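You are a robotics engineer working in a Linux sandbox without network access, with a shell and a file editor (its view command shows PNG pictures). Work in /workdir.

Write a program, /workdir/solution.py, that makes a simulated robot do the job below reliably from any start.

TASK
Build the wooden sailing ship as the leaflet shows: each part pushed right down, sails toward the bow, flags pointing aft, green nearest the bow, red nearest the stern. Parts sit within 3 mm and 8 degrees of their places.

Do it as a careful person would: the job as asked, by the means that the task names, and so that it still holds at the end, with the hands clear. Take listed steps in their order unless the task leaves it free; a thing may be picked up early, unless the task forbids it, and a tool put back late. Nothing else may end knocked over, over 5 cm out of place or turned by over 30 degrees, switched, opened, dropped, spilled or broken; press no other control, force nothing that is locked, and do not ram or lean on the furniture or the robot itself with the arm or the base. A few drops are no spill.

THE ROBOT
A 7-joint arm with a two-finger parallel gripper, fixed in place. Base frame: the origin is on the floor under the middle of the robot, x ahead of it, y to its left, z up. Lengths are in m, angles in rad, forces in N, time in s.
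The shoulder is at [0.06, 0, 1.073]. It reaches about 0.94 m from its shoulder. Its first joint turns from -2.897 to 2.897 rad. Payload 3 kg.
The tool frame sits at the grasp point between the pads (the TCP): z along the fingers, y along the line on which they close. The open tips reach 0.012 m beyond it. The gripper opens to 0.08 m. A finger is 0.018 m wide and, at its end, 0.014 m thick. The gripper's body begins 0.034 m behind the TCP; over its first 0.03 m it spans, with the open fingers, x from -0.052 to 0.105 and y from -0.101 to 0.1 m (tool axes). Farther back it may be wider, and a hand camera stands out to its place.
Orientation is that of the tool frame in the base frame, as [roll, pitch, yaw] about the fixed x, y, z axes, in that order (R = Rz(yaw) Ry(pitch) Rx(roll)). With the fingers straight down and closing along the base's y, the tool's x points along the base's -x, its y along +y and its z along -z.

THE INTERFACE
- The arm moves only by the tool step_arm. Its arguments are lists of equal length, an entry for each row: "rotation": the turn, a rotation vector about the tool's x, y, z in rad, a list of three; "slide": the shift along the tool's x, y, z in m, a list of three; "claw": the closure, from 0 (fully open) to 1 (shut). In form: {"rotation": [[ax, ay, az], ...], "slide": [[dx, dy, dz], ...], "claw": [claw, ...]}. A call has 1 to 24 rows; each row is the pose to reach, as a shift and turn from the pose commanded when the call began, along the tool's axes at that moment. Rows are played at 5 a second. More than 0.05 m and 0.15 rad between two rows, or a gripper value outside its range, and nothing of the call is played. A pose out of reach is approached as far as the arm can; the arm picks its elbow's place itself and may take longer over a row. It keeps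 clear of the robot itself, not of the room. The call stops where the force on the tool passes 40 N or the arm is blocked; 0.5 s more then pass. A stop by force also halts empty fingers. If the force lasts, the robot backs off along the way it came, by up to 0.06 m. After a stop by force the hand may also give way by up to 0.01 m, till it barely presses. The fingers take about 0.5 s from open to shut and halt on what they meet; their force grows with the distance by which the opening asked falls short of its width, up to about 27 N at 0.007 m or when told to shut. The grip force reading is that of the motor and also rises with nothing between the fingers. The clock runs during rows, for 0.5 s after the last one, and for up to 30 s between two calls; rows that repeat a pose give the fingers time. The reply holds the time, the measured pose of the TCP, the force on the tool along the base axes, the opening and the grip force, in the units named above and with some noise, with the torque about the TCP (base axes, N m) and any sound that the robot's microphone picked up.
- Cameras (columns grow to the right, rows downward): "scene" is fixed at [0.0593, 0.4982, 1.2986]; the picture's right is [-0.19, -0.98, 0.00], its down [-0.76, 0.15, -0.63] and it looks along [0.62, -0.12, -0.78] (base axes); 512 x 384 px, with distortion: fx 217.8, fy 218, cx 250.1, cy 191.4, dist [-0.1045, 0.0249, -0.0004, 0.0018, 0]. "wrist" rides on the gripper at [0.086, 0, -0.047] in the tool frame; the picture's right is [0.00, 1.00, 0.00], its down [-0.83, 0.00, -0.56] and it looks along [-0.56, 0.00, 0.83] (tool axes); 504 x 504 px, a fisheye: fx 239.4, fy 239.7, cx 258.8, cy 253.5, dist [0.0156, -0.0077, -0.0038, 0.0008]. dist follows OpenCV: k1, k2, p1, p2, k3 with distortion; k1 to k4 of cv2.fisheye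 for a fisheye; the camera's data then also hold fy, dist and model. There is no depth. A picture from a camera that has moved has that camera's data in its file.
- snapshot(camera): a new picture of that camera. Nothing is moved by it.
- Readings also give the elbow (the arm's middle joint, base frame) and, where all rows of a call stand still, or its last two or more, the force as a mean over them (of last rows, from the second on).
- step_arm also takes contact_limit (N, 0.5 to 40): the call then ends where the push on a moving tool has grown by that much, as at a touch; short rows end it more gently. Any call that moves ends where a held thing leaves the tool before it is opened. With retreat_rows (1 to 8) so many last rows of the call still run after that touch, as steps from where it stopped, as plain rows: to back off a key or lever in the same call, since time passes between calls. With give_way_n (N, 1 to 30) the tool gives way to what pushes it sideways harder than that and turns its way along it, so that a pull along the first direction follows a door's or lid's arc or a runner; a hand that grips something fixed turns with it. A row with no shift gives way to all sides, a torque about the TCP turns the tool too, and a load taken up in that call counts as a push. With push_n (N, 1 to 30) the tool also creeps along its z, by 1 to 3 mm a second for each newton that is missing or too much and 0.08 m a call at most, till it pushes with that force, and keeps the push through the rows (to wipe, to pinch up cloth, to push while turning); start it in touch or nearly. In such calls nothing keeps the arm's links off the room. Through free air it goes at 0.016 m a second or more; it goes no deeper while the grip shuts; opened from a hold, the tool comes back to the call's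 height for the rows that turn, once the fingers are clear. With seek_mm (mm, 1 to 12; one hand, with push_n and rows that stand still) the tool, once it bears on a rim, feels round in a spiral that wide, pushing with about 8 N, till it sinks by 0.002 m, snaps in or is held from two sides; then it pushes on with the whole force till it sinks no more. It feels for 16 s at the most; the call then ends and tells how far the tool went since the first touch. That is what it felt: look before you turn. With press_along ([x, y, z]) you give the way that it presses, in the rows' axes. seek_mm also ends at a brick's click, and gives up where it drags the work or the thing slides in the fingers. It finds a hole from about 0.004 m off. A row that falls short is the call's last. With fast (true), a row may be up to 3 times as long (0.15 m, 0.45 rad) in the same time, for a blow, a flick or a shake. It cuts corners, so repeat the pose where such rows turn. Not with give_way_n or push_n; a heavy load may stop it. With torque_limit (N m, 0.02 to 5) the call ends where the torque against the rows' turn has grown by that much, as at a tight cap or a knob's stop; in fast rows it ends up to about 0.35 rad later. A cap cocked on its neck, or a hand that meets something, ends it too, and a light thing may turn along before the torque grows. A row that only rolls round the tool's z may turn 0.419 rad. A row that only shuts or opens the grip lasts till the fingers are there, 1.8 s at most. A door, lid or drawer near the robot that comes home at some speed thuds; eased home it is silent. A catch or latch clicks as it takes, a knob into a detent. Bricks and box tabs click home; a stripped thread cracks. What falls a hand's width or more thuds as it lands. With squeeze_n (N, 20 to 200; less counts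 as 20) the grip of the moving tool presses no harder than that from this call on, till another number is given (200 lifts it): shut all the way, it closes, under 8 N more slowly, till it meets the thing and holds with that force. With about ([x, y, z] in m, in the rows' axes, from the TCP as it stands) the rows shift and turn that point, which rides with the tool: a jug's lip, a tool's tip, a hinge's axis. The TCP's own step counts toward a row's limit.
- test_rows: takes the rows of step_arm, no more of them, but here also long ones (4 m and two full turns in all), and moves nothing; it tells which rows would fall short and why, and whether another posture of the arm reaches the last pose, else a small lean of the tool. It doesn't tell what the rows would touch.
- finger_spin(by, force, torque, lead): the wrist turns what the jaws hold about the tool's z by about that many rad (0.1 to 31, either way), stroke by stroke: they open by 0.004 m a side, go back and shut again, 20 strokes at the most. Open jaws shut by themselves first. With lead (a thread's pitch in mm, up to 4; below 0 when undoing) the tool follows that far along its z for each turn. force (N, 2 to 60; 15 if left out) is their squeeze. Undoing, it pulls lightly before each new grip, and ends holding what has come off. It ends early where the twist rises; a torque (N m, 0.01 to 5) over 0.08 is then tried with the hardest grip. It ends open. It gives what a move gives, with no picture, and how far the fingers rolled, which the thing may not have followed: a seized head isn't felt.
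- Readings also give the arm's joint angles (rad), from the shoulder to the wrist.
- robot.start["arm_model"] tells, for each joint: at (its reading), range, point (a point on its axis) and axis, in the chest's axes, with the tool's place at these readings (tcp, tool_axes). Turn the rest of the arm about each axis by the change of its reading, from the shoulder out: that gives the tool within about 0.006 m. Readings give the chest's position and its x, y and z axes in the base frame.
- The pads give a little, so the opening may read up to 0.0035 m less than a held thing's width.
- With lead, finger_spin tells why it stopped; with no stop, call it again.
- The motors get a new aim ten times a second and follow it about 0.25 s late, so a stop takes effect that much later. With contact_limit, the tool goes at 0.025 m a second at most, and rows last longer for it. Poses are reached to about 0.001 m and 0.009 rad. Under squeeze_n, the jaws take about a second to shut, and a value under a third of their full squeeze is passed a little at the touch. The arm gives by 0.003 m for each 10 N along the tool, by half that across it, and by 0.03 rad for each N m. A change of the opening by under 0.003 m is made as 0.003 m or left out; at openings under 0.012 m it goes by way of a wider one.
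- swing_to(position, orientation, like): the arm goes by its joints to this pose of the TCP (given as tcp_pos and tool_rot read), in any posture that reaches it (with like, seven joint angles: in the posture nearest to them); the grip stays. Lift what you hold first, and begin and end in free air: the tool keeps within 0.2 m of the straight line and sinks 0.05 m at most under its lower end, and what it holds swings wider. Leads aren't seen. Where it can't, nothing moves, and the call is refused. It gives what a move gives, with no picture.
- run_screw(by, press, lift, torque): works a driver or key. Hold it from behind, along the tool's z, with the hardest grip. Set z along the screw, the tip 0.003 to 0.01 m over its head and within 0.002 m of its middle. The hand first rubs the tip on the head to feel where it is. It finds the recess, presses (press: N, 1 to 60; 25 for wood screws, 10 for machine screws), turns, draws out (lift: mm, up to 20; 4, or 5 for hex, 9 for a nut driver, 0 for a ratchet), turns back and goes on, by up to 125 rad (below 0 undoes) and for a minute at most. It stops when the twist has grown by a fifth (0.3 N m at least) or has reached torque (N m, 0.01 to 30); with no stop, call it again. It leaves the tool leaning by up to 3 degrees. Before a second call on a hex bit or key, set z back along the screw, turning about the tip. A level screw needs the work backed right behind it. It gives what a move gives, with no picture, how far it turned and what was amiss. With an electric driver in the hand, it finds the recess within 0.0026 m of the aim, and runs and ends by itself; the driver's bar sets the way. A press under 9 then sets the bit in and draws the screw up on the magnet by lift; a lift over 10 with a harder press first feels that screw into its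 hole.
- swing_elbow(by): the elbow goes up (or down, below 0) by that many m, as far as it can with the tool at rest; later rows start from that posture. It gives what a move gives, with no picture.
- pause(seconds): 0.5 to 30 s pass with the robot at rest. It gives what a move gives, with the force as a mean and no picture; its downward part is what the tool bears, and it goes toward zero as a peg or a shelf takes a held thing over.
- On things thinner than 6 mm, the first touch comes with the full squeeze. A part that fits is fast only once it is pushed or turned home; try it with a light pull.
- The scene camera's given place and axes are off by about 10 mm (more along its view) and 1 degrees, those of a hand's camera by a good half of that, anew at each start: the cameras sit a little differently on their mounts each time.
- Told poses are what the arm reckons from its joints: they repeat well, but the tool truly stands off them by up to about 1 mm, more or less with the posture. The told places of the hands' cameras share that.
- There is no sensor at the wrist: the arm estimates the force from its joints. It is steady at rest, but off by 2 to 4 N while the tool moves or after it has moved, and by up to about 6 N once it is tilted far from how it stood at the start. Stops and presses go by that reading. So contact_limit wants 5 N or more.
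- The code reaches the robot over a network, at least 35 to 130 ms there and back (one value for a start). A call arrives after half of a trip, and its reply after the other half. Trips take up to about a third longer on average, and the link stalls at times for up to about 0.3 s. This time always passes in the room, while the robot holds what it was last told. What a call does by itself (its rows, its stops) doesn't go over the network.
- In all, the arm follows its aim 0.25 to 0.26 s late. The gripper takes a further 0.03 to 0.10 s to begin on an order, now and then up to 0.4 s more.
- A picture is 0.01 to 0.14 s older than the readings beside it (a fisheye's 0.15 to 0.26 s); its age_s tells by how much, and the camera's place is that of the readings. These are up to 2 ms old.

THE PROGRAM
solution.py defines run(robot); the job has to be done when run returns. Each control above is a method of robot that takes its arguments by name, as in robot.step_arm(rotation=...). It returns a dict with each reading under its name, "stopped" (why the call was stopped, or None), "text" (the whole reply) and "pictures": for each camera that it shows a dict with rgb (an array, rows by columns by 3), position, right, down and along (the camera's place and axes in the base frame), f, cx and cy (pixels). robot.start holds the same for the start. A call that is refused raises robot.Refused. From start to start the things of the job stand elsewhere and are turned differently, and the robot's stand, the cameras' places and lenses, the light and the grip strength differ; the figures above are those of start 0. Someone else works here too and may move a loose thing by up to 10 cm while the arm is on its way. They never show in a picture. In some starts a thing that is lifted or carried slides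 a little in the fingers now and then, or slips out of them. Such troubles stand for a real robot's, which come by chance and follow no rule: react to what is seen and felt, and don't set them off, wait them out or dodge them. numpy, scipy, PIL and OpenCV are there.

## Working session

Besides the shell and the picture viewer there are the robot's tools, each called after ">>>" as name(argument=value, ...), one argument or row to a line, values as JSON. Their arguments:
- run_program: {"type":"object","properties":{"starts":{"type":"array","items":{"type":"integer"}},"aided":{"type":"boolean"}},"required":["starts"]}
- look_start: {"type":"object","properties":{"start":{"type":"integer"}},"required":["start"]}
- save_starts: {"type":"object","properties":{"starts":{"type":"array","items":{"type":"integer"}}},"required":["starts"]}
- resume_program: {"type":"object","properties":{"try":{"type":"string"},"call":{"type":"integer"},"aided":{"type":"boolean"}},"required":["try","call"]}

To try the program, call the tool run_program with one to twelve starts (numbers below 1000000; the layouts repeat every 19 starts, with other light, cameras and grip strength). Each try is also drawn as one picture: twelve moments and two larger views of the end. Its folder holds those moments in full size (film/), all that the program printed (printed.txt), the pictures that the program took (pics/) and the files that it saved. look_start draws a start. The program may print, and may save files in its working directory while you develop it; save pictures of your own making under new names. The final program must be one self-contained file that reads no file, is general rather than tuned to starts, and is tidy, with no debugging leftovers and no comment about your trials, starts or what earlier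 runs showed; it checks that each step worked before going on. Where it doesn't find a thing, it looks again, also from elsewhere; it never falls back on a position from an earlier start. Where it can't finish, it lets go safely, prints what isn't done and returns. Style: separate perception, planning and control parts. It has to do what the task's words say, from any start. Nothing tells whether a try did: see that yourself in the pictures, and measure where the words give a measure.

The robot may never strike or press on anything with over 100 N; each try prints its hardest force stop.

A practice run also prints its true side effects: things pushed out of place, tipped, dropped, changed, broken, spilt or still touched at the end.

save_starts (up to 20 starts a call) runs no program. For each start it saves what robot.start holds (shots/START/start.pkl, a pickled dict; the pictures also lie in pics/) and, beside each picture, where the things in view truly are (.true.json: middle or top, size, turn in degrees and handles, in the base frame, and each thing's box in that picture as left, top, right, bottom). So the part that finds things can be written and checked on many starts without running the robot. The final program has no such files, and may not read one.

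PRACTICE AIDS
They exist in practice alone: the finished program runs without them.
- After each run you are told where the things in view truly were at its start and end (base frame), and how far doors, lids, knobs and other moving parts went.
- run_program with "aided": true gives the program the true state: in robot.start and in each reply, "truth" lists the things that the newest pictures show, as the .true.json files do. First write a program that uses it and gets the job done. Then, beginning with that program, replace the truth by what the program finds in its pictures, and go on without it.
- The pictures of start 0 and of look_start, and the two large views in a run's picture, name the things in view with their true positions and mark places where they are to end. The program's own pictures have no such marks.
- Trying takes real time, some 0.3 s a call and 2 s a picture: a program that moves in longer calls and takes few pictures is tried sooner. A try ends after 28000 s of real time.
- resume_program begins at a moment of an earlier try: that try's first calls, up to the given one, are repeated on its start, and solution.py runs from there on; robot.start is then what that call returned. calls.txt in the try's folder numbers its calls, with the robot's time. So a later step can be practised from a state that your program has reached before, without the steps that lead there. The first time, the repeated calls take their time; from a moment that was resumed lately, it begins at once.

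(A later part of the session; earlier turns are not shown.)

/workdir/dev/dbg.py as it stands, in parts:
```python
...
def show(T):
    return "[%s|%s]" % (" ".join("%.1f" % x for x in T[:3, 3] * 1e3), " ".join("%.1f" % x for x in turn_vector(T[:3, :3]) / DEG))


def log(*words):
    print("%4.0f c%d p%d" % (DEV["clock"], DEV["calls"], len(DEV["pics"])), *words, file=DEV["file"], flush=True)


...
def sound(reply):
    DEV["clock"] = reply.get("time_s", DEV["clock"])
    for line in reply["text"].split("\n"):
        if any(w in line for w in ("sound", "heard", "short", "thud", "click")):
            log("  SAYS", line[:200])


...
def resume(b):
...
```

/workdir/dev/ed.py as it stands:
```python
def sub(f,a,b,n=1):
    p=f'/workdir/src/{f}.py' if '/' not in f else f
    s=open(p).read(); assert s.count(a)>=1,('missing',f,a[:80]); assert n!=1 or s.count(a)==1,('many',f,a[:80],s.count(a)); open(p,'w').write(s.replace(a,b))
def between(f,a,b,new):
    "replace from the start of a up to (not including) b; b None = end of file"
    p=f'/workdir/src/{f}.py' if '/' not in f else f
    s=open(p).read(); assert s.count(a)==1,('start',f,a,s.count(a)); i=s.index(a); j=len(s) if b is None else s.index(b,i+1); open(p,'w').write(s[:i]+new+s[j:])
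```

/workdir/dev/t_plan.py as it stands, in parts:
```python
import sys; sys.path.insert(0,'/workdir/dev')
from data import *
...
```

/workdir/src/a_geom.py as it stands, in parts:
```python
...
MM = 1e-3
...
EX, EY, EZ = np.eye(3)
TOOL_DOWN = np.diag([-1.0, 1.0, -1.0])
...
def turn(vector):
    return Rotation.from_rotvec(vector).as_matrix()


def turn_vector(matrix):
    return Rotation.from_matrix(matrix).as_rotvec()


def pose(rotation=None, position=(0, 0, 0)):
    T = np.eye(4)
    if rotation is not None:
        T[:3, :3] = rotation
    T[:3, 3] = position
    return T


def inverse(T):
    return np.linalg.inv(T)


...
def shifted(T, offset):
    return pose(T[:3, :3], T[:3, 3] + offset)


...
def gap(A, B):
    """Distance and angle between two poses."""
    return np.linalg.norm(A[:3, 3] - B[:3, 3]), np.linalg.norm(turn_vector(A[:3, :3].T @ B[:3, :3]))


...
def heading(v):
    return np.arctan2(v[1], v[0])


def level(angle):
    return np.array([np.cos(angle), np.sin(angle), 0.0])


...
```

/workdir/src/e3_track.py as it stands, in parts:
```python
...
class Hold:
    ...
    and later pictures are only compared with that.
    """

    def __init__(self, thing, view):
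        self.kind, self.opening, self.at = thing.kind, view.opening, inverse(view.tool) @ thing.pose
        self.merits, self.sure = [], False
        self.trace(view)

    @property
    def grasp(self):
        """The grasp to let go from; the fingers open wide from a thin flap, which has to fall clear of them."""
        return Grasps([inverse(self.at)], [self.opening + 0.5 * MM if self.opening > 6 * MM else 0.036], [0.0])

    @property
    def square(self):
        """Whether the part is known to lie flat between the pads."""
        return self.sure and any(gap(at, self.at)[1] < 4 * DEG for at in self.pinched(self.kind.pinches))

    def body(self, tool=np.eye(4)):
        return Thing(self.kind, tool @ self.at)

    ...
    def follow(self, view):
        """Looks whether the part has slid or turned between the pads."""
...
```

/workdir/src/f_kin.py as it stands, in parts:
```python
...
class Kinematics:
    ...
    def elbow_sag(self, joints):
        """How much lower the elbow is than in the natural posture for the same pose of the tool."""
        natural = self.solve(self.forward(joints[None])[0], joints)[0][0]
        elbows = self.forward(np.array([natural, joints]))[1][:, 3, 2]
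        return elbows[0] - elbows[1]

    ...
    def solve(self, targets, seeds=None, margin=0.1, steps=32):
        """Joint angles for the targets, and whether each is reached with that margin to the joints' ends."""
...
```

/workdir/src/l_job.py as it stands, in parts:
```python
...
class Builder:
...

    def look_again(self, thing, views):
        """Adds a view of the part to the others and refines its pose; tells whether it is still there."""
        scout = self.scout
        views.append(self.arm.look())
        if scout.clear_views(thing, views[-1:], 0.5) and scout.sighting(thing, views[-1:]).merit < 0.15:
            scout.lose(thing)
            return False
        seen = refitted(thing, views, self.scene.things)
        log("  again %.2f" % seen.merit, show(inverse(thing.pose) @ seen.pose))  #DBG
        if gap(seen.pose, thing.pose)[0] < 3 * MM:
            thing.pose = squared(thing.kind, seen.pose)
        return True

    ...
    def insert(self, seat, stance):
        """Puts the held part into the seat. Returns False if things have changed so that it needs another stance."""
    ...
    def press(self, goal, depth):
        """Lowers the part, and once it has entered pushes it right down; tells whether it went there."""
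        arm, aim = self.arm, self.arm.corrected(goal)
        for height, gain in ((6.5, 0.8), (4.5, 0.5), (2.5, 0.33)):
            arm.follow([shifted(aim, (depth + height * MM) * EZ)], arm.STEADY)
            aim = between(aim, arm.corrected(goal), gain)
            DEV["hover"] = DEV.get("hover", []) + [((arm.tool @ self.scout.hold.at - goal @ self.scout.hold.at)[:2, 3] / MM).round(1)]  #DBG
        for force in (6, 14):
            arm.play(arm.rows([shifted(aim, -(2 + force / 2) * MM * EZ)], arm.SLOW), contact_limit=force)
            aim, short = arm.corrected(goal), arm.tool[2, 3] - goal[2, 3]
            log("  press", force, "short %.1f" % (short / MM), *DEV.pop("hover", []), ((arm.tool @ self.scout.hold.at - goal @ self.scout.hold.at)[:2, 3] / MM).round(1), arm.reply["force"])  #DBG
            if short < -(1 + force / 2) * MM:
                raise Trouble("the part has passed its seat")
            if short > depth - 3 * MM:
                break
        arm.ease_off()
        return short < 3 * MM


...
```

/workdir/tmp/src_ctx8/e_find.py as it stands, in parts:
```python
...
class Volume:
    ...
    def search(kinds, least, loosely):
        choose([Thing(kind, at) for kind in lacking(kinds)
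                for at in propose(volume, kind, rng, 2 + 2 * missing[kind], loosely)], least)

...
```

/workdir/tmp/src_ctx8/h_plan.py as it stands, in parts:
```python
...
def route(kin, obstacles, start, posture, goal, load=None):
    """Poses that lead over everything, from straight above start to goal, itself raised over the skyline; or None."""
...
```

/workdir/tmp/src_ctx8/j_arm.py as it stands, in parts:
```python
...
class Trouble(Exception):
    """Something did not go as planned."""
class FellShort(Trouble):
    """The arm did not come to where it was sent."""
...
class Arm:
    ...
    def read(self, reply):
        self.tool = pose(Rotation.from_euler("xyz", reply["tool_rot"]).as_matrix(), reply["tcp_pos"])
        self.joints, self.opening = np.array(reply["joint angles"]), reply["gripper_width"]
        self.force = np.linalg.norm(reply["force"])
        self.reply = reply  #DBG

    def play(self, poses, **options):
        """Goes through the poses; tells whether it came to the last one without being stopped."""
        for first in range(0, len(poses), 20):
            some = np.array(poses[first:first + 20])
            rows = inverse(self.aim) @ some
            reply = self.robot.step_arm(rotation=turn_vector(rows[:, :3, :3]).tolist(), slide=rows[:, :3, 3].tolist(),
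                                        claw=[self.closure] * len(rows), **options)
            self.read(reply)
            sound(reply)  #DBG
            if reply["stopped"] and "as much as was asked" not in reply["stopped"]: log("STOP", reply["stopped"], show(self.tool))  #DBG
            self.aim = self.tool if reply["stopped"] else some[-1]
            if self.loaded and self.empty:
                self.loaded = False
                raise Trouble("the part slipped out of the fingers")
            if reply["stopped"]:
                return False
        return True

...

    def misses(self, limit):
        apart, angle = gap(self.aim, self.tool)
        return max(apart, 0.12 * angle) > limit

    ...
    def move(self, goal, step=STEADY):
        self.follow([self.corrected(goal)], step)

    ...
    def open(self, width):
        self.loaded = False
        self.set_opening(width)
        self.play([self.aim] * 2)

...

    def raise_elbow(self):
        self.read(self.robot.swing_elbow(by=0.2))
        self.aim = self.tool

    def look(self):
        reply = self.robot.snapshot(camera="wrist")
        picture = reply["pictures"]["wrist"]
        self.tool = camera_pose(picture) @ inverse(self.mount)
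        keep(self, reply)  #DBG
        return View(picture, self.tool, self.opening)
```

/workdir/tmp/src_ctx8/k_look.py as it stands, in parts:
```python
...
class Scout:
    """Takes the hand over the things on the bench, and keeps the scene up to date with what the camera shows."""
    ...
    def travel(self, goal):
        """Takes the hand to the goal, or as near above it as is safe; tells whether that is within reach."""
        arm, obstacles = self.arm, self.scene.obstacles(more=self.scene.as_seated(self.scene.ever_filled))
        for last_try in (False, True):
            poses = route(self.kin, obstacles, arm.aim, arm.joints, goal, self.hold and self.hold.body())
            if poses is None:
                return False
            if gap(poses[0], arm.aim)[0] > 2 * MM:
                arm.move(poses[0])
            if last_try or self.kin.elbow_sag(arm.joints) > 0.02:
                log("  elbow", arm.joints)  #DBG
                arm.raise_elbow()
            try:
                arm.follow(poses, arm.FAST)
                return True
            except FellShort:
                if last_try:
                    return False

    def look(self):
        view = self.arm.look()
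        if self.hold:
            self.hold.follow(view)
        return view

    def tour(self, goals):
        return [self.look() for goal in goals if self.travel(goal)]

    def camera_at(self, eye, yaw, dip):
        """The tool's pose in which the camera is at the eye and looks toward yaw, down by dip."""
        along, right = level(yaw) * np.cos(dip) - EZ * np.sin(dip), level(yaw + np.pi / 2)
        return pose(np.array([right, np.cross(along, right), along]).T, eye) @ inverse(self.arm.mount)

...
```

```bash
cd /workdir && export OMP_NUM_THREADS=1; cat > tmp/e6.py <<'EOF'
import sys; sys.path.insert(0,'/workdir/dev')
from ed import *
between('j_arm','    def play(self','    @property\n    def empty','''    def order(self, control, **arguments):
        try:
            reply = control(**arguments)
        except self.robot.Refused as refusal:
            raise Trouble("the robot refused a move") from refusal
        self.read(reply)
        sound(reply)  #DBG
        return reply

    def play(self, poses, **options):
        """Goes through the poses; tells whether it came to the last one without being stopped."""
        for first in range(0, len(poses), 20):
            some = np.array(poses[first:first + 20])
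            rows = inverse(self.aim) @ some
            reply = self.order(self.robot.step_arm, rotation=turn_vector(rows[:, :3, :3]).tolist(), slide=rows[:, :3, 3].tolist(),
                               claw=[self.closure] * len(rows), **options)
            if reply["stopped"] and "as much as was asked" not in reply["stopped"]: log("STOP", reply["stopped"], show(self.tool))  #DBG
            short = "out of reach" in reply["text"]
            self.aim = self.tool if reply["stopped"] or short else some[-1]
            if self.loaded and self.empty:
                self.loaded = False
                raise Trouble("the part slipped out of the fingers")
            if short and self.misses(10 * MM, poses[-1]):
                raise FellShort("the arm fell short")
            if reply["stopped"] or short:
                return not reply["stopped"]
        return True

''')
sub('j_arm','''    def misses(self, limit):
        apart, angle = gap(self.aim, self.tool)''','''    def misses(self, limit, goal=None):
        apart, angle = gap(self.aim if goal is None else goal, self.tool)''')
between('j_arm','    def raise_elbow','    def look','''    def raise_elbow(self):
        self.order(self.robot.swing_elbow, by=0.2)
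        self.aim = self.tool

    def swing(self, goal, joints):
        """Goes to the goal by the joints, in the posture that is nearest to these."""
        self.order(self.robot.swing_to, position=goal[:3, 3].tolist(), like=joints.tolist(),
                   orientation=Rotation.from_matrix(goal[:3, :3]).as_euler("xyz").tolist())
        self.aim = self.tool

''')
between('k_look','        for last_try in (False, True):','    def look(self)','''        for last_try in (False, True):
            poses = route(self.kin, obstacles, arm.aim, arm.joints, goal, self.hold and self.hold.body())
            if poses is None:
                return False
            try:
                if gap(poses[0], arm.aim)[0] > 2 * MM:
                    arm.move(poses[0])
                if last_try or self.kin.elbow_sag(arm.joints) > 0.02:
                    log("  elbow", arm.joints)  #DBG
                    arm.raise_elbow()
                arm.follow(poses, arm.FAST)
                return True
            except FellShort:
                self.untangle()
        return False

    def untangle(self):
        """Takes the hand high above everything, and from there the arm into an easy posture."""
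        arm = self.arm
        log("  untangle", arm.joints)  #DBG
        with contextlib.suppress(FellShort):
            arm.move(shifted(arm.tool, max(1.2 - arm.tool[2, 3], 0) * EZ), arm.FAST)
        yaw = heading(arm.tool[:3, 3])
        home = pose(turn(EZ * yaw) @ TOOL_DOWN, 0.45 * level(yaw) + 1.2 * EZ)
        arm.swing(home, self.kin.solve([home])[0][0])

''')
EOF
python tmp/e6.py; sed -n 38,46p dev/dbg.py; sed -n 120,140p dev/dbg.py
```

```text
        return "T?"
    return "T(%s) y%.0f t%s/%.0f" % (" ".join("%.0f" % x for x in (np.array(t["centre"]) - thing.middle) * 1e3), (t["yaw"] - heading(thing.pose[:3, 0]) / DEG + 180) % 360 - 180, t["tilt"], np.arccos(min(1, thing.pose[2, 2])) / DEG)


class Counted:
    def __init__(self, robot):
        self.robot, self.start, self.Refused = robot, robot.start, robot.Refused

    def __getattr__(self, name):
    try:
        real_run(robot)
    except Exception:
        log(traceback.format_exc())
        print(traceback.format_exc()[-600:])
```

```bash
cd /workdir && cat > tmp/q13.py <<'EOF'
import glob,re,collections,sys
st=collections.defaultdict(list)
for f in sorted(glob.glob('/workdir/runs/%s_*/log.txt'%sys.argv[1])):
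    cur=[]
    for l in open(f):
        m=re.search(r'press (\d+) short (\S+)',l)
        if m: cur.append((int(m[1]),float(m[2]),l))
        elif 'SEATED' in l:
            name=l.split('SEATED')[1].strip(); name=re.sub(r' (at|in|to) .*','',name); name=re.sub('.* flag','flag',name)
            st[name].append(' '.join('%.0f'%s for F,s,_ in cur if F==6)+'>%.1f'%cur[-1][1]); cur=[]
        elif 'TROUBLE' in l and cur: st['FAILED'].append(' '.join('%.0f'%s for F,s,_ in cur if F==6)+l[-30:].strip()); cur=[]
for k,v in st.items(): print(k,len(v),'retries',sum(' ' in x for x in v),[x for x in v if ' ' in x])
EOF
python tmp/q13.py 018; grep -h "press" runs/018_start45/log.txt | head -24 | cut -c10-150
```

```text
cabin 8 retries 4 ['6 -1>-0.8', '6 -0>-0.1', '5 6 7 -1>-0.8', '6 -0>-0.7']
helm 8 retries 2 ['6 6 0>0.2', '8 0>0.4']
lifeboat 8 retries 5 ['6 6 8 6 8 8 0>0.1', '7 7 8 0>0.3', '5 -0>-0.6', '6 -0>-0.1', '7 7 8 8 8 8 0>0.1']
cannon 16 retries 6 ['6 6 -0>-0.5', '5 -1>-0.8', '7 7 6 8 -0>-0.4', '5 5 -1>-0.9', '7 6 -0>-0.3', '7 7 -0>-0.2']
short mast 16 retries 6 ['12 12 14 -1>-0.7', '16 15 16 14 15 1>0.5', '11 10 11 10 10 -3>-2.9', '15 15 15 -0>-0.0', '14 -0>-0.2', '14 1>0.6']
long mast 8 retries 1 ['15 15 15 15 -0>-0.2']
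large sail 21 retries 1 ['26 26 26 26 -1>-1.0']
topmast 15 retries 3 ['15 14 0>0.3', '13 13 -1>-1.0', '14 14 14 14 -0>-0.4']
small sail 13 retries 1 ['26 26 25 0>0.6']
flag 12 retries 1 ['13 12 2>1.4']
p43   press 6 short -1.4 [-0.4 -1.2] [ 1.  -0.6] [ 0.2 -0.2] [ 1.1 -0. ] [2.8, -2.2, 1.6]
p43   press 14 short -1.7 [ 1.  -0.1] [1.0, -2.2, 1.8]
 p54   press 6 short 6.6 [ 0.9 -0.8] [-0.  -0.5] [0.1 0.6] [0.3 0. ] [1.0, -0.1, 1.0]
 p55   press 6 short 6.7 [ 0.5 -1.1] [-0.  -0.7] [0.5 0.1] [ 0.4 -0.2] [1.1, 0.4, 1.4]
 p56   press 6 short 8.3 [ 0.4 -1.1] [ 0.1 -0.3] [ 0.1 -0.3] [-0.1 -0.5] [-0.7, 1.0, 1.4]
 p57   press 6 short 0.4 [ 0.4 -1.2] [ 0.8 -0.1] [-0.2  0.1] [-0.2  0.2] [0.3, 0.2, 0.2]
 p57   press 14 short 0.3 [-0.3  0.4] [-0.3, 0.2, -0.1]
 p68   press 6 short 0.4 [-0.1  0.3] [-0.4 -0.5] [-0.4 -0.6] [ 0.1 -0.5] [1.1, 1.1, 0.9]
 p68   press 14 short 0.1 [0.3 0.2] [0.5, 0.7, 1.3]
 p79   press 6 short 5.1 [ 0.6 -1.1] [-0.4  0.6] [ 0.2 -0. ] [-0.2 -0.3] [0.2, 2.3, 0.3]
 p80   press 6 short -0.7 [ 0.7 -0.1] [ 0.7 -0. ] [ 0.1 -0.7] [-0.1 -0.4] [0.3, 1.1, 1.7]
 p80   press 14 short -0.8 [-0.2 -0.4] [0.5, 0.2, 1.9]
 p103   press 6 short -0.3 [0.3 0. ] [ 0.3 -0.1] [ 0.4 -0.3] [ 0.4 -0.2] [1.9, 0.0, 1.8]
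 p103   press 14 short -0.4 [0.4 0.1] [1.6, 0.0, 2.2]
 p114   press 6 short -1.8 [0.7 0.1] [1. 0.] [-0.2 -0.5] [-0.  -0.2] [0.8, -1.0, 0.4]
 p114   press 14 short -2.1 [0.6 0.7] [-1.4, -3.3, 12.9]
 p125   press 6 short -2.2 [0.2 0.3] [0.1 0.2] [-0.7 -0.8] [-0.3 -0.3] [0.9, 0.5, 1.5]
 p125   press 14 short -2.2 [0.8 0.2] [-0.2, -1.3, 12.8]
 p136   press 6 short 15.6 [ 0.7 -0.5] [-0.8  0.1] [ 0.6 -0.6] [ 0.9 -0.4] [1.2, 0.2, 1.5]
 p137   press 6 short 15.4 [-0.3 -0. ] [ 0.6 -0.6] [-0.3 -0. ] [0.1 0.1] [-0.5, -0.9, 2.1]
 p138   press 6 short 15.5 [ 0.4 -0.6] [ 0.  -0.6] [ 0.2 -0.7] [ 0.3 -0.4] [1.2, 1.0, 2.2]
 p139   press 6 short 13.5 [-0.2 -1.5] [-0.2 -0.4] [0.2 0.4] [0.4 0.1] [-0.1, -0.2, 1.0]
 p140   press 6 short 15.4 [ 0.9 -1.7] [-0.  -0.2] [-0.2 -0. ] [ 0.1 -0.2] [-0.2, 0.3, 2.5]
 p141   press 6 short 0.6 [ 0.3 -1.2] [0.9 0.3] [-0.   0.1] [-0.4 -0. ] [0.9, -0.1, 0.0]
```

```bash
cd /workdir && export OMP_NUM_THREADS=1; cat > tmp/e7.py <<'EOF'
import sys; sys.path.insert(0,'/workdir/dev')
from ed import *
sub('l_job',"            if short > depth - 3 * MM:\n","            if short > depth - 0.6 * MM:\n")
EOF
python tmp/e7.py; cat > dev/m_untangle.py <<'EOF'


def build_test(self):
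    resume(self)
    arm, scout = self.arm, self.scout
    arm.aim = arm.tool
    for goal in (scout.camera_at(np.array([0.5, 0.25, 0.95]), 0.5, 1.1), scout.camera_at(np.array([0.3, 0.45, 0.95]), 0.9, 1.1)):
        try:
            log("travel", scout.travel(goal), arm.joints, show(inverse(goal) @ arm.tool))
        except Trouble as t:
            log("TROUBLE", t, t.__cause__)
    scout.untangle()
    log("end", arm.joints, show(arm.tool), arm.reply["text"][:300])


Builder.build = build_test
EOF
MODE=untangle python dev/build.py 021_start97 342; (timeout 550 python dev/t_plan.py "[12,2,15]" > tmp/o1.txt 2>&1 &)
```

```text
2888 lines
```

>>> resume_program(
  try="021_start97",
  call=342,
  aided=true,
)

```text
start 97: the program ran to its end; ended at 583 s after 9 calls; force stops 0; side effects: kit mizzen small is still touched; picture: runs/022_start97/film.png
truly, at the start (base frame, m): ship hull middle [0.427, 0.492, 0.791], turned -45.0 degrees; ship cabin middle [0.19, 0.432, 0.759], turned 163.0 degrees; ship helm middle [0.514, 0.605, 0.759], turned 90.0 degrees; lifeboat middle [0.37, 0.381, 0.748], turned 141.0 degrees; model cannon middle [0.337, 0.305, 0.751], turned -113.0 degrees; model cannon middle [0.451, 0.261, 0.751], turned -170.0 degrees; short mast middle [0.226, 0.766, 0.803], turned -68.0 degrees; large sail middle [0.069, 0.694, 0.784], turned -55.0 degrees; topmast middle [0.659, 0.459, 0.783], turned 115.0 degrees; small sail middle [0.358, 0.196, 0.761], turned 110.0 degrees; red flag middle [0.409, 0.304, 0.758], turned -11.0 degrees; long mast middle [0.207, 0.813, 0.813], turned -68.0 degrees; large sail middle [0.1, 0.649, 0.784], turned -55.0 degrees; topmast middle [0.702, 0.29, 0.783], turned 83.0 degrees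; small sail middle [0.517, 0.147, 0.779], turned -34.0 degrees; yellow flag middle [0.208, 0.566, 0.758], turned -90.0 degrees
truly, at the end (base frame, m): ship hull middle [0.427, 0.492, 0.791], turned -45.0 degrees; ship cabin middle [0.19, 0.432, 0.759], turned 163.0 degrees; ship helm middle [0.514, 0.605, 0.759], turned 90.0 degrees; lifeboat middle [0.37, 0.381, 0.748], turned 141.0 degrees; model cannon middle [0.337, 0.305, 0.751], turned -113.0 degrees; model cannon middle [0.451, 0.261, 0.751], turned -170.0 degrees; short mast middle [0.226, 0.766, 0.803], turned -68.0 degrees; large sail middle [0.069, 0.694, 0.784], turned -55.0 degrees; topmast middle [0.659, 0.458, 0.783], turned 117.0 degrees; small sail middle [0.157, -0.154, 0.877], turned -53.0 degrees; red flag middle [0.409, 0.304, 0.758], turned -11.0 degrees; long mast middle [0.207, 0.813, 0.813], turned -68.0 degrees; large sail middle [0.1, 0.649, 0.784], turned -55.0 degrees; topmast middle [0.702, 0.29, 0.783], turned 83.0 degrees; small sail middle [0.517, 0.147, 0.779], turned -34.0 degrees; yellow flag middle [0.208, 0.566, 0.758], turned -90.0 degrees
[0][0])
    ~~~~~~~~~^^^^^^^^^^^^^^^^^^^^^^^^^^^^^^^^^^^^
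  File "solution.py", line 2154, in swing
    self.order(self.robot.swing_to, position=goal[:3, 3].tolist(), like=joints.tolist(),
    ~~~~~~~~~~^^^^^^^^^^^^^^^^^^^^^^^^^^^^^^^^^^^^^^^^^^^^^^^^^^^^^^^^^^^^^^^^^^^^^^^^^^
               orientation=Rotation.from_matrix(goal[:3, :3]).as_euler("xyz").tolist())
               ^^^^^^^^^^^^^^^^^^^^^^^^^^^^^^^^^^^^^^^^^^^^^^^^^^^^^^^^^^^^^^^^^^^^^^^^
  File "solution.py", line 2057, in order
    raise Trouble("the robot refused a move") from refusal
<run_path>.Trouble: the robot refused a move
```

```bash
cd /workdir && grep -v "^  File\|^    " runs/022_start97/log.txt | cut -c1-330 | head -30
```

```text
   0 c342 p0 /workdir/runs/022_start97 2 True
 578 c343 p0   SAYS out of reach, approached as far as the arm can: row 8 (row 8: the arm would meet the robot's body; short by 0.016 m and 0.052 rad)
 578 c343 p0   untangle [ 2.112  1.37  -0.881  3.03   0.81   1.19  -0.572]
 580 c344 p0   SAYS out of reach, approached as far as the arm can: row 1 (row 1: joint 2, 4 at its end (1 is at the shoulder); short by 0.011 m and 0.0 rad)
 580 c344 p0 TROUBLE the robot refused a move it found no way there; nothing moved
 580 c344 p0   elbow [ 2.435  1.723 -0.801  3.028  1.004  1.569 -0.853]
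 581 c346 p0   SAYS out of reach, approached as far as the arm can: row 1 (row 1: the arm would meet the robot's body; short by 0.022 m and 0.105 rad)
 581 c346 p0   untangle [ 2.466  1.723 -0.789  3.03   1.007  1.6   -0.864]
 582 c347 p0   SAYS out of reach, approached as far as the arm can: row 1 (row 1: joint 2, 4 at its end (1 is at the shoulder); short by 0.041 m and 0.0 rad)
 582 c347 p0 TROUBLE the robot refused a move it found no way there; nothing moved
 582 c347 p0   untangle [ 2.463  1.728 -0.796  3.03   1.002  1.599 -0.871]
 583 c348 p0   SAYS out of reach, approached as far as the arm can: row 1 (row 1: joint 2, 4 at its end (1 is at the shoulder); short by 0.043 m and 0.0 rad)
 583 c348 p0 checkpoint cpu 3 mem 98/119
 583 c348 p0 Traceback (most recent call last):
Refused: it found no way there; nothing moved

The above exception was the direct cause of the following exception:

Traceback (most recent call last):
<run_path>.Trouble: the robot refused a move
```

```bash
cd /workdir && cat > dev/m_untangle.py <<'EOF'


def build_test(self):
    resume(self)
    arm, scout = self.arm, self.scout
    arm.aim = arm.tool
    log("begin", arm.joints, show(arm.tool))
    def tell(goal):
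        rows = inverse(arm.aim) @ np.array([between(arm.aim, goal, s) for s in np.linspace(0.1, 1, 10)])
        r = arm.robot.test_rows(rotation=turn_vector(rows[:, :3, :3]).tolist(), slide=rows[:, :3, 3].tolist(), claw=[1.0] * 10)
        log("test", {k: str(v)[:500] for k, v in r.items()})
    tell(shifted(arm.tool, 0.3 * EZ))
    tell(shifted(arm.tool, 0.02 * EZ))
    try:
        scout.untangle()
    except Trouble as t:
        log("TROUBLE", t, t.__cause__)
    log("end", arm.joints, show(arm.tool), arm.reply["text"][:300])
    for goal in (scout.camera_at(np.array([0.5, 0.25, 0.95]), 0.5, 1.1), scout.camera_at(np.array([0.3, 0.45, 0.95]), 0.9, 1.1)):
        try:
            log("travel", scout.travel(goal), arm.joints, show(inverse(goal) @ arm.tool))
        except Trouble as t:
            log("TROUBLE", t, t.__cause__)


Builder.build = build_test
EOF
MODE=untangle python dev/build.py 021_start97 342
```

```text
2898 lines
```

>>> resume_program(
  try="021_start97",
  call=335,
)

```text
start 97: the program ran to its end; ended at 575 s after 8 calls; force stops 0; side effects: kit mizzen small is still touched; picture: runs/023_start97/film.png
truly, at the start (base frame, m): ship hull middle [0.427, 0.492, 0.791], turned -45.0 degrees; ship cabin middle [0.19, 0.432, 0.759], turned 163.0 degrees; ship helm middle [0.514, 0.605, 0.759], turned 90.0 degrees; lifeboat middle [0.37, 0.381, 0.748], turned 141.0 degrees; model cannon middle [0.337, 0.305, 0.751], turned -113.0 degrees; model cannon middle [0.451, 0.261, 0.751], turned -170.0 degrees; short mast middle [0.226, 0.766, 0.803], turned -68.0 degrees; large sail middle [0.069, 0.694, 0.784], turned -55.0 degrees; topmast middle [0.659, 0.459, 0.783], turned 115.0 degrees; small sail middle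 [0.358, 0.196, 0.761], turned 110.0 degrees; red flag middle [0.409, 0.304, 0.758], turned -11.0 degrees; long mast middle [0.207, 0.813, 0.813], turned -68.0 degrees; large sail middle [0.1, 0.649, 0.784], turned -55.0 degrees; topmast middle [0.702, 0.29, 0.783], turned 83.0 degrees; small sail middle [0.517, 0.147, 0.779], turned -34.0 degrees; yellow flag middle [0.208, 0.566, 0.758], turned -90.0 degrees
truly, at the end (base frame, m): ship hull middle [0.427, 0.492, 0.791], turned -45.0 degrees; ship cabin middle [0.19, 0.432, 0.759], turned 163.0 degrees; ship helm middle [0.514, 0.605, 0.759], turned 90.0 degrees; lifeboat middle [0.37, 0.381, 0.748], turned 141.0 degrees; model cannon middle [0.337, 0.305, 0.751], turned -113.0 degrees; model cannon middle [0.451, 0.261, 0.751], turned -170.0 degrees; short mast middle [0.226, 0.766, 0.803], turned -68.0 degrees; large sail middle [0.069, 0.694, 0.784], turned -55.0 degrees; topmast middle [0.659, 0.458, 0.783], turned 117.0 degrees; small sail middle [0.265, 0.423, 1.05], turned -29.0 degrees; red flag middle [0.409, 0.304, 0.758], turned -11.0 degrees; long mast middle [0.207, 0.813, 0.813], turned -68.0 degrees; large sail middle [0.1, 0.649, 0.784], turned -55.0 degrees; topmast middle [0.702, 0.29, 0.783], turned 83.0 degrees; small sail middle [0.517, 0.147, 0.779], turned -34.0 degrees; yellow flag middle [0.208, 0.566, 0.758], turned -90.0 degrees
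Not fitted: cabin, lifeboat, helm, cannon to starboard, cannon to port, short mast at the bow, long mast in the middle, short mast at the stern, large sail at the bow, large sail in the middle, large sail at the stern, topmast at the bow, topmast in the middle, topmast at the stern, small sail at the bow, small sail in the middle, small sail at the stern, green flag, yellow flag, red flag
```

```bash
cd /workdir && grep -v "^  File\|^    " runs/023_start97/log.txt | cut -c1-700 | head -30; cat tmp/o1.txt
```

```text
   0 c342 p0 /workdir/runs/023_start97 2 True
   0 c342 p0 begin [ 2.4    0.66  -1.604  3.032 -0.328  0.688  0.777] [315.3 -4.0 869.8|-10.2 153.3 -83.2]
   0 c343 p0 test {'stopped': 'None', 'text': "would fall short: row 1, 2, 3, 4, 5, 6, 7, 8, 9, 10 (row 1: the arm would meet the robot's body; short by 0.029 m and 0.0 rad; another posture of the arm reaches the last pose)", 'would fall short': "row 1, 2, 3, 4, 5, 6, 7, 8, 9, 10 (row 1: the arm would meet the robot's body; short by 0.029 m and 0.0 rad; another posture of the arm reaches the last pose)", 'pictures': '{}'}
   0 c344 p0 test {'stopped': 'None', 'text': "would fall short: row 3, 4, 5, 6, 7, 8, 9, 10 (row 3: the arm would meet the robot's body; short by 0.005 m and 0.0 rad; another posture of the arm reaches the last pose)", 'would fall short': "row 3, 4, 5, 6, 7, 8, 9, 10 (row 3: the arm would meet the robot's body; short by 0.005 m and 0.0 rad; another posture of the arm reaches the last pose)", 'pictures': '{}'}
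   0 c344 p0   untangle [ 2.4    0.66  -1.604  3.032 -0.328  0.688  0.777]
 566 c345 p0   SAYS out of reach, approached as far as the arm can: row 1 (row 1: the arm would meet the robot's body; short by 0.04 m and 0.0 rad)
 566 c345 p0 TROUBLE the robot refused a move it found no way there; nothing moved
 566 c345 p0 end [ 2.407  0.648 -1.625  3.032 -0.353  0.695  0.791] [315.2 -4.1 870.6|-10.1 153.5 -83.1] time_s: 566.0
tcp_pos: [0.3152, -0.0041, 0.8706]
tool_rot: [-2.147, 0.024, -2.997]
force: [2.3, 1.6, -2.6]
moment: [-0.43, 0.05, -0.11]
gripper_width: 0.0031
gripper_force: 34.3
joint angles: [2.407, 0.648, -1.625, 3.032, -0.353, 0.695, 0.791]
elbow: [-0.0242, 0.1868, 1.3282]
out of reach, approache
 566 c345 p0   elbow [ 2.407  0.648 -1.625  3.032 -0.353  0.695  0.791]
 570 c347 p0 travel True [ 1.164  0.517 -0.696  1.965  0.405  0.941 -0.257] [-0.4 -0.2 -0.1|-0.1 -0.0 -0.2]
 573 c348 p0 travel True [ 1.545  0.469 -0.525  1.962  0.318  0.92  -0.061] [0.0 -0.0 -0.6|-0.2 -0.1 -0.2]
 573 c348 p0 checkpoint cpu 3 mem 99/119
12 t95 28 aside large sail w18-> a-50 r0 6.9 t6; regrasp cannon w31-> 5.0 t9; regrasp cannon w24-> 7.1 t11; regrasp large sail a179 r0 w8-> a180 r-2 20.5 t17; regrasp large sail a180 r-2 w8-> a-89 r-24 16.4 t7; nudge large sail a-89 r-24 5.3; regrasp large sail a-50 r0 w18-> a-50 r0 7.9 t8; topmast direct 15.2; small sail a-43 r0 direct 3.9; regrasp small sail a-42 r0 w18-> a-43 r0 7.7 t7
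2 t79 27 regrasp lifeboat w63-> 4.7 t14; regrasp helm w11-> 4.4 t5; regrasp small sail a178 r0 w8-> a-89 r-32 13.0 t14; nudge small sail a-89 r-32 4.9; regrasp small sail a-179 r0 w7-> a-89 r32 14.0 t9; nudge small sail a-89 r32 5.0; regrasp small sail a-43 r0 w23-> a-43 r0 7.6 t9; yellow flag direct 3.7
15 t176 31 regrasp helm w25-> 5.1 t10; pre topmast w8-> 10.3 t54; pre red flag w27-> 6.7 t37; regrasp cannon w32-> 5.3 t6; regrasp large sail a-179 r0 w8-> a-89 r-24 18.6 t12; nudge large sail a-89 r-24 5.6; regrasp large sail a-50 r0 w18-> a-50 r0 6.9 t7; regrasp small sail a-42 r0 w29-> a-43 r0 8.7 t9; regrasp small sail a-179 r0 w14-> a-89 r32 14.0 t8; nudge small sail a-89 r32 5.3; small sail a-43 r0 direct 6.4; regrasp green flag w15-> 5.5 t5
```

```bash
cd /workdir && ls && wc -l src/* && grep -n "untangle\|raise_elbow\|def swing" src/*.py
```

```text
dev
pics
runs
shots
solution.py
src
start0
tmp
    96 src/a_geom.py
   130 src/b2_parts.py
   102 src/b3_kinds.py
   184 src/b_shape.py
   134 src/c_cam.py
   107 src/d_fit.py
   128 src/e2_room.py
   118 src/e3_track.py
   281 src/e_find.py
    94 src/f_kin.py
   215 src/g_grasp.py
   244 src/h_plan.py
   182 src/i_moves.py
   148 src/j_arm.py
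   262 src/k_look.py
   318 src/l_job.py
  2743 total
src/j_arm.py:133:    def raise_elbow(self):
src/j_arm.py:137:    def swing(self, goal, joints):
src/k_look.py:28:                    arm.raise_elbow()
src/k_look.py:32:                self.untangle()
src/k_look.py:35:    def untangle(self):
src/k_look.py:38:        log("  untangle", arm.joints)  #DBG
```

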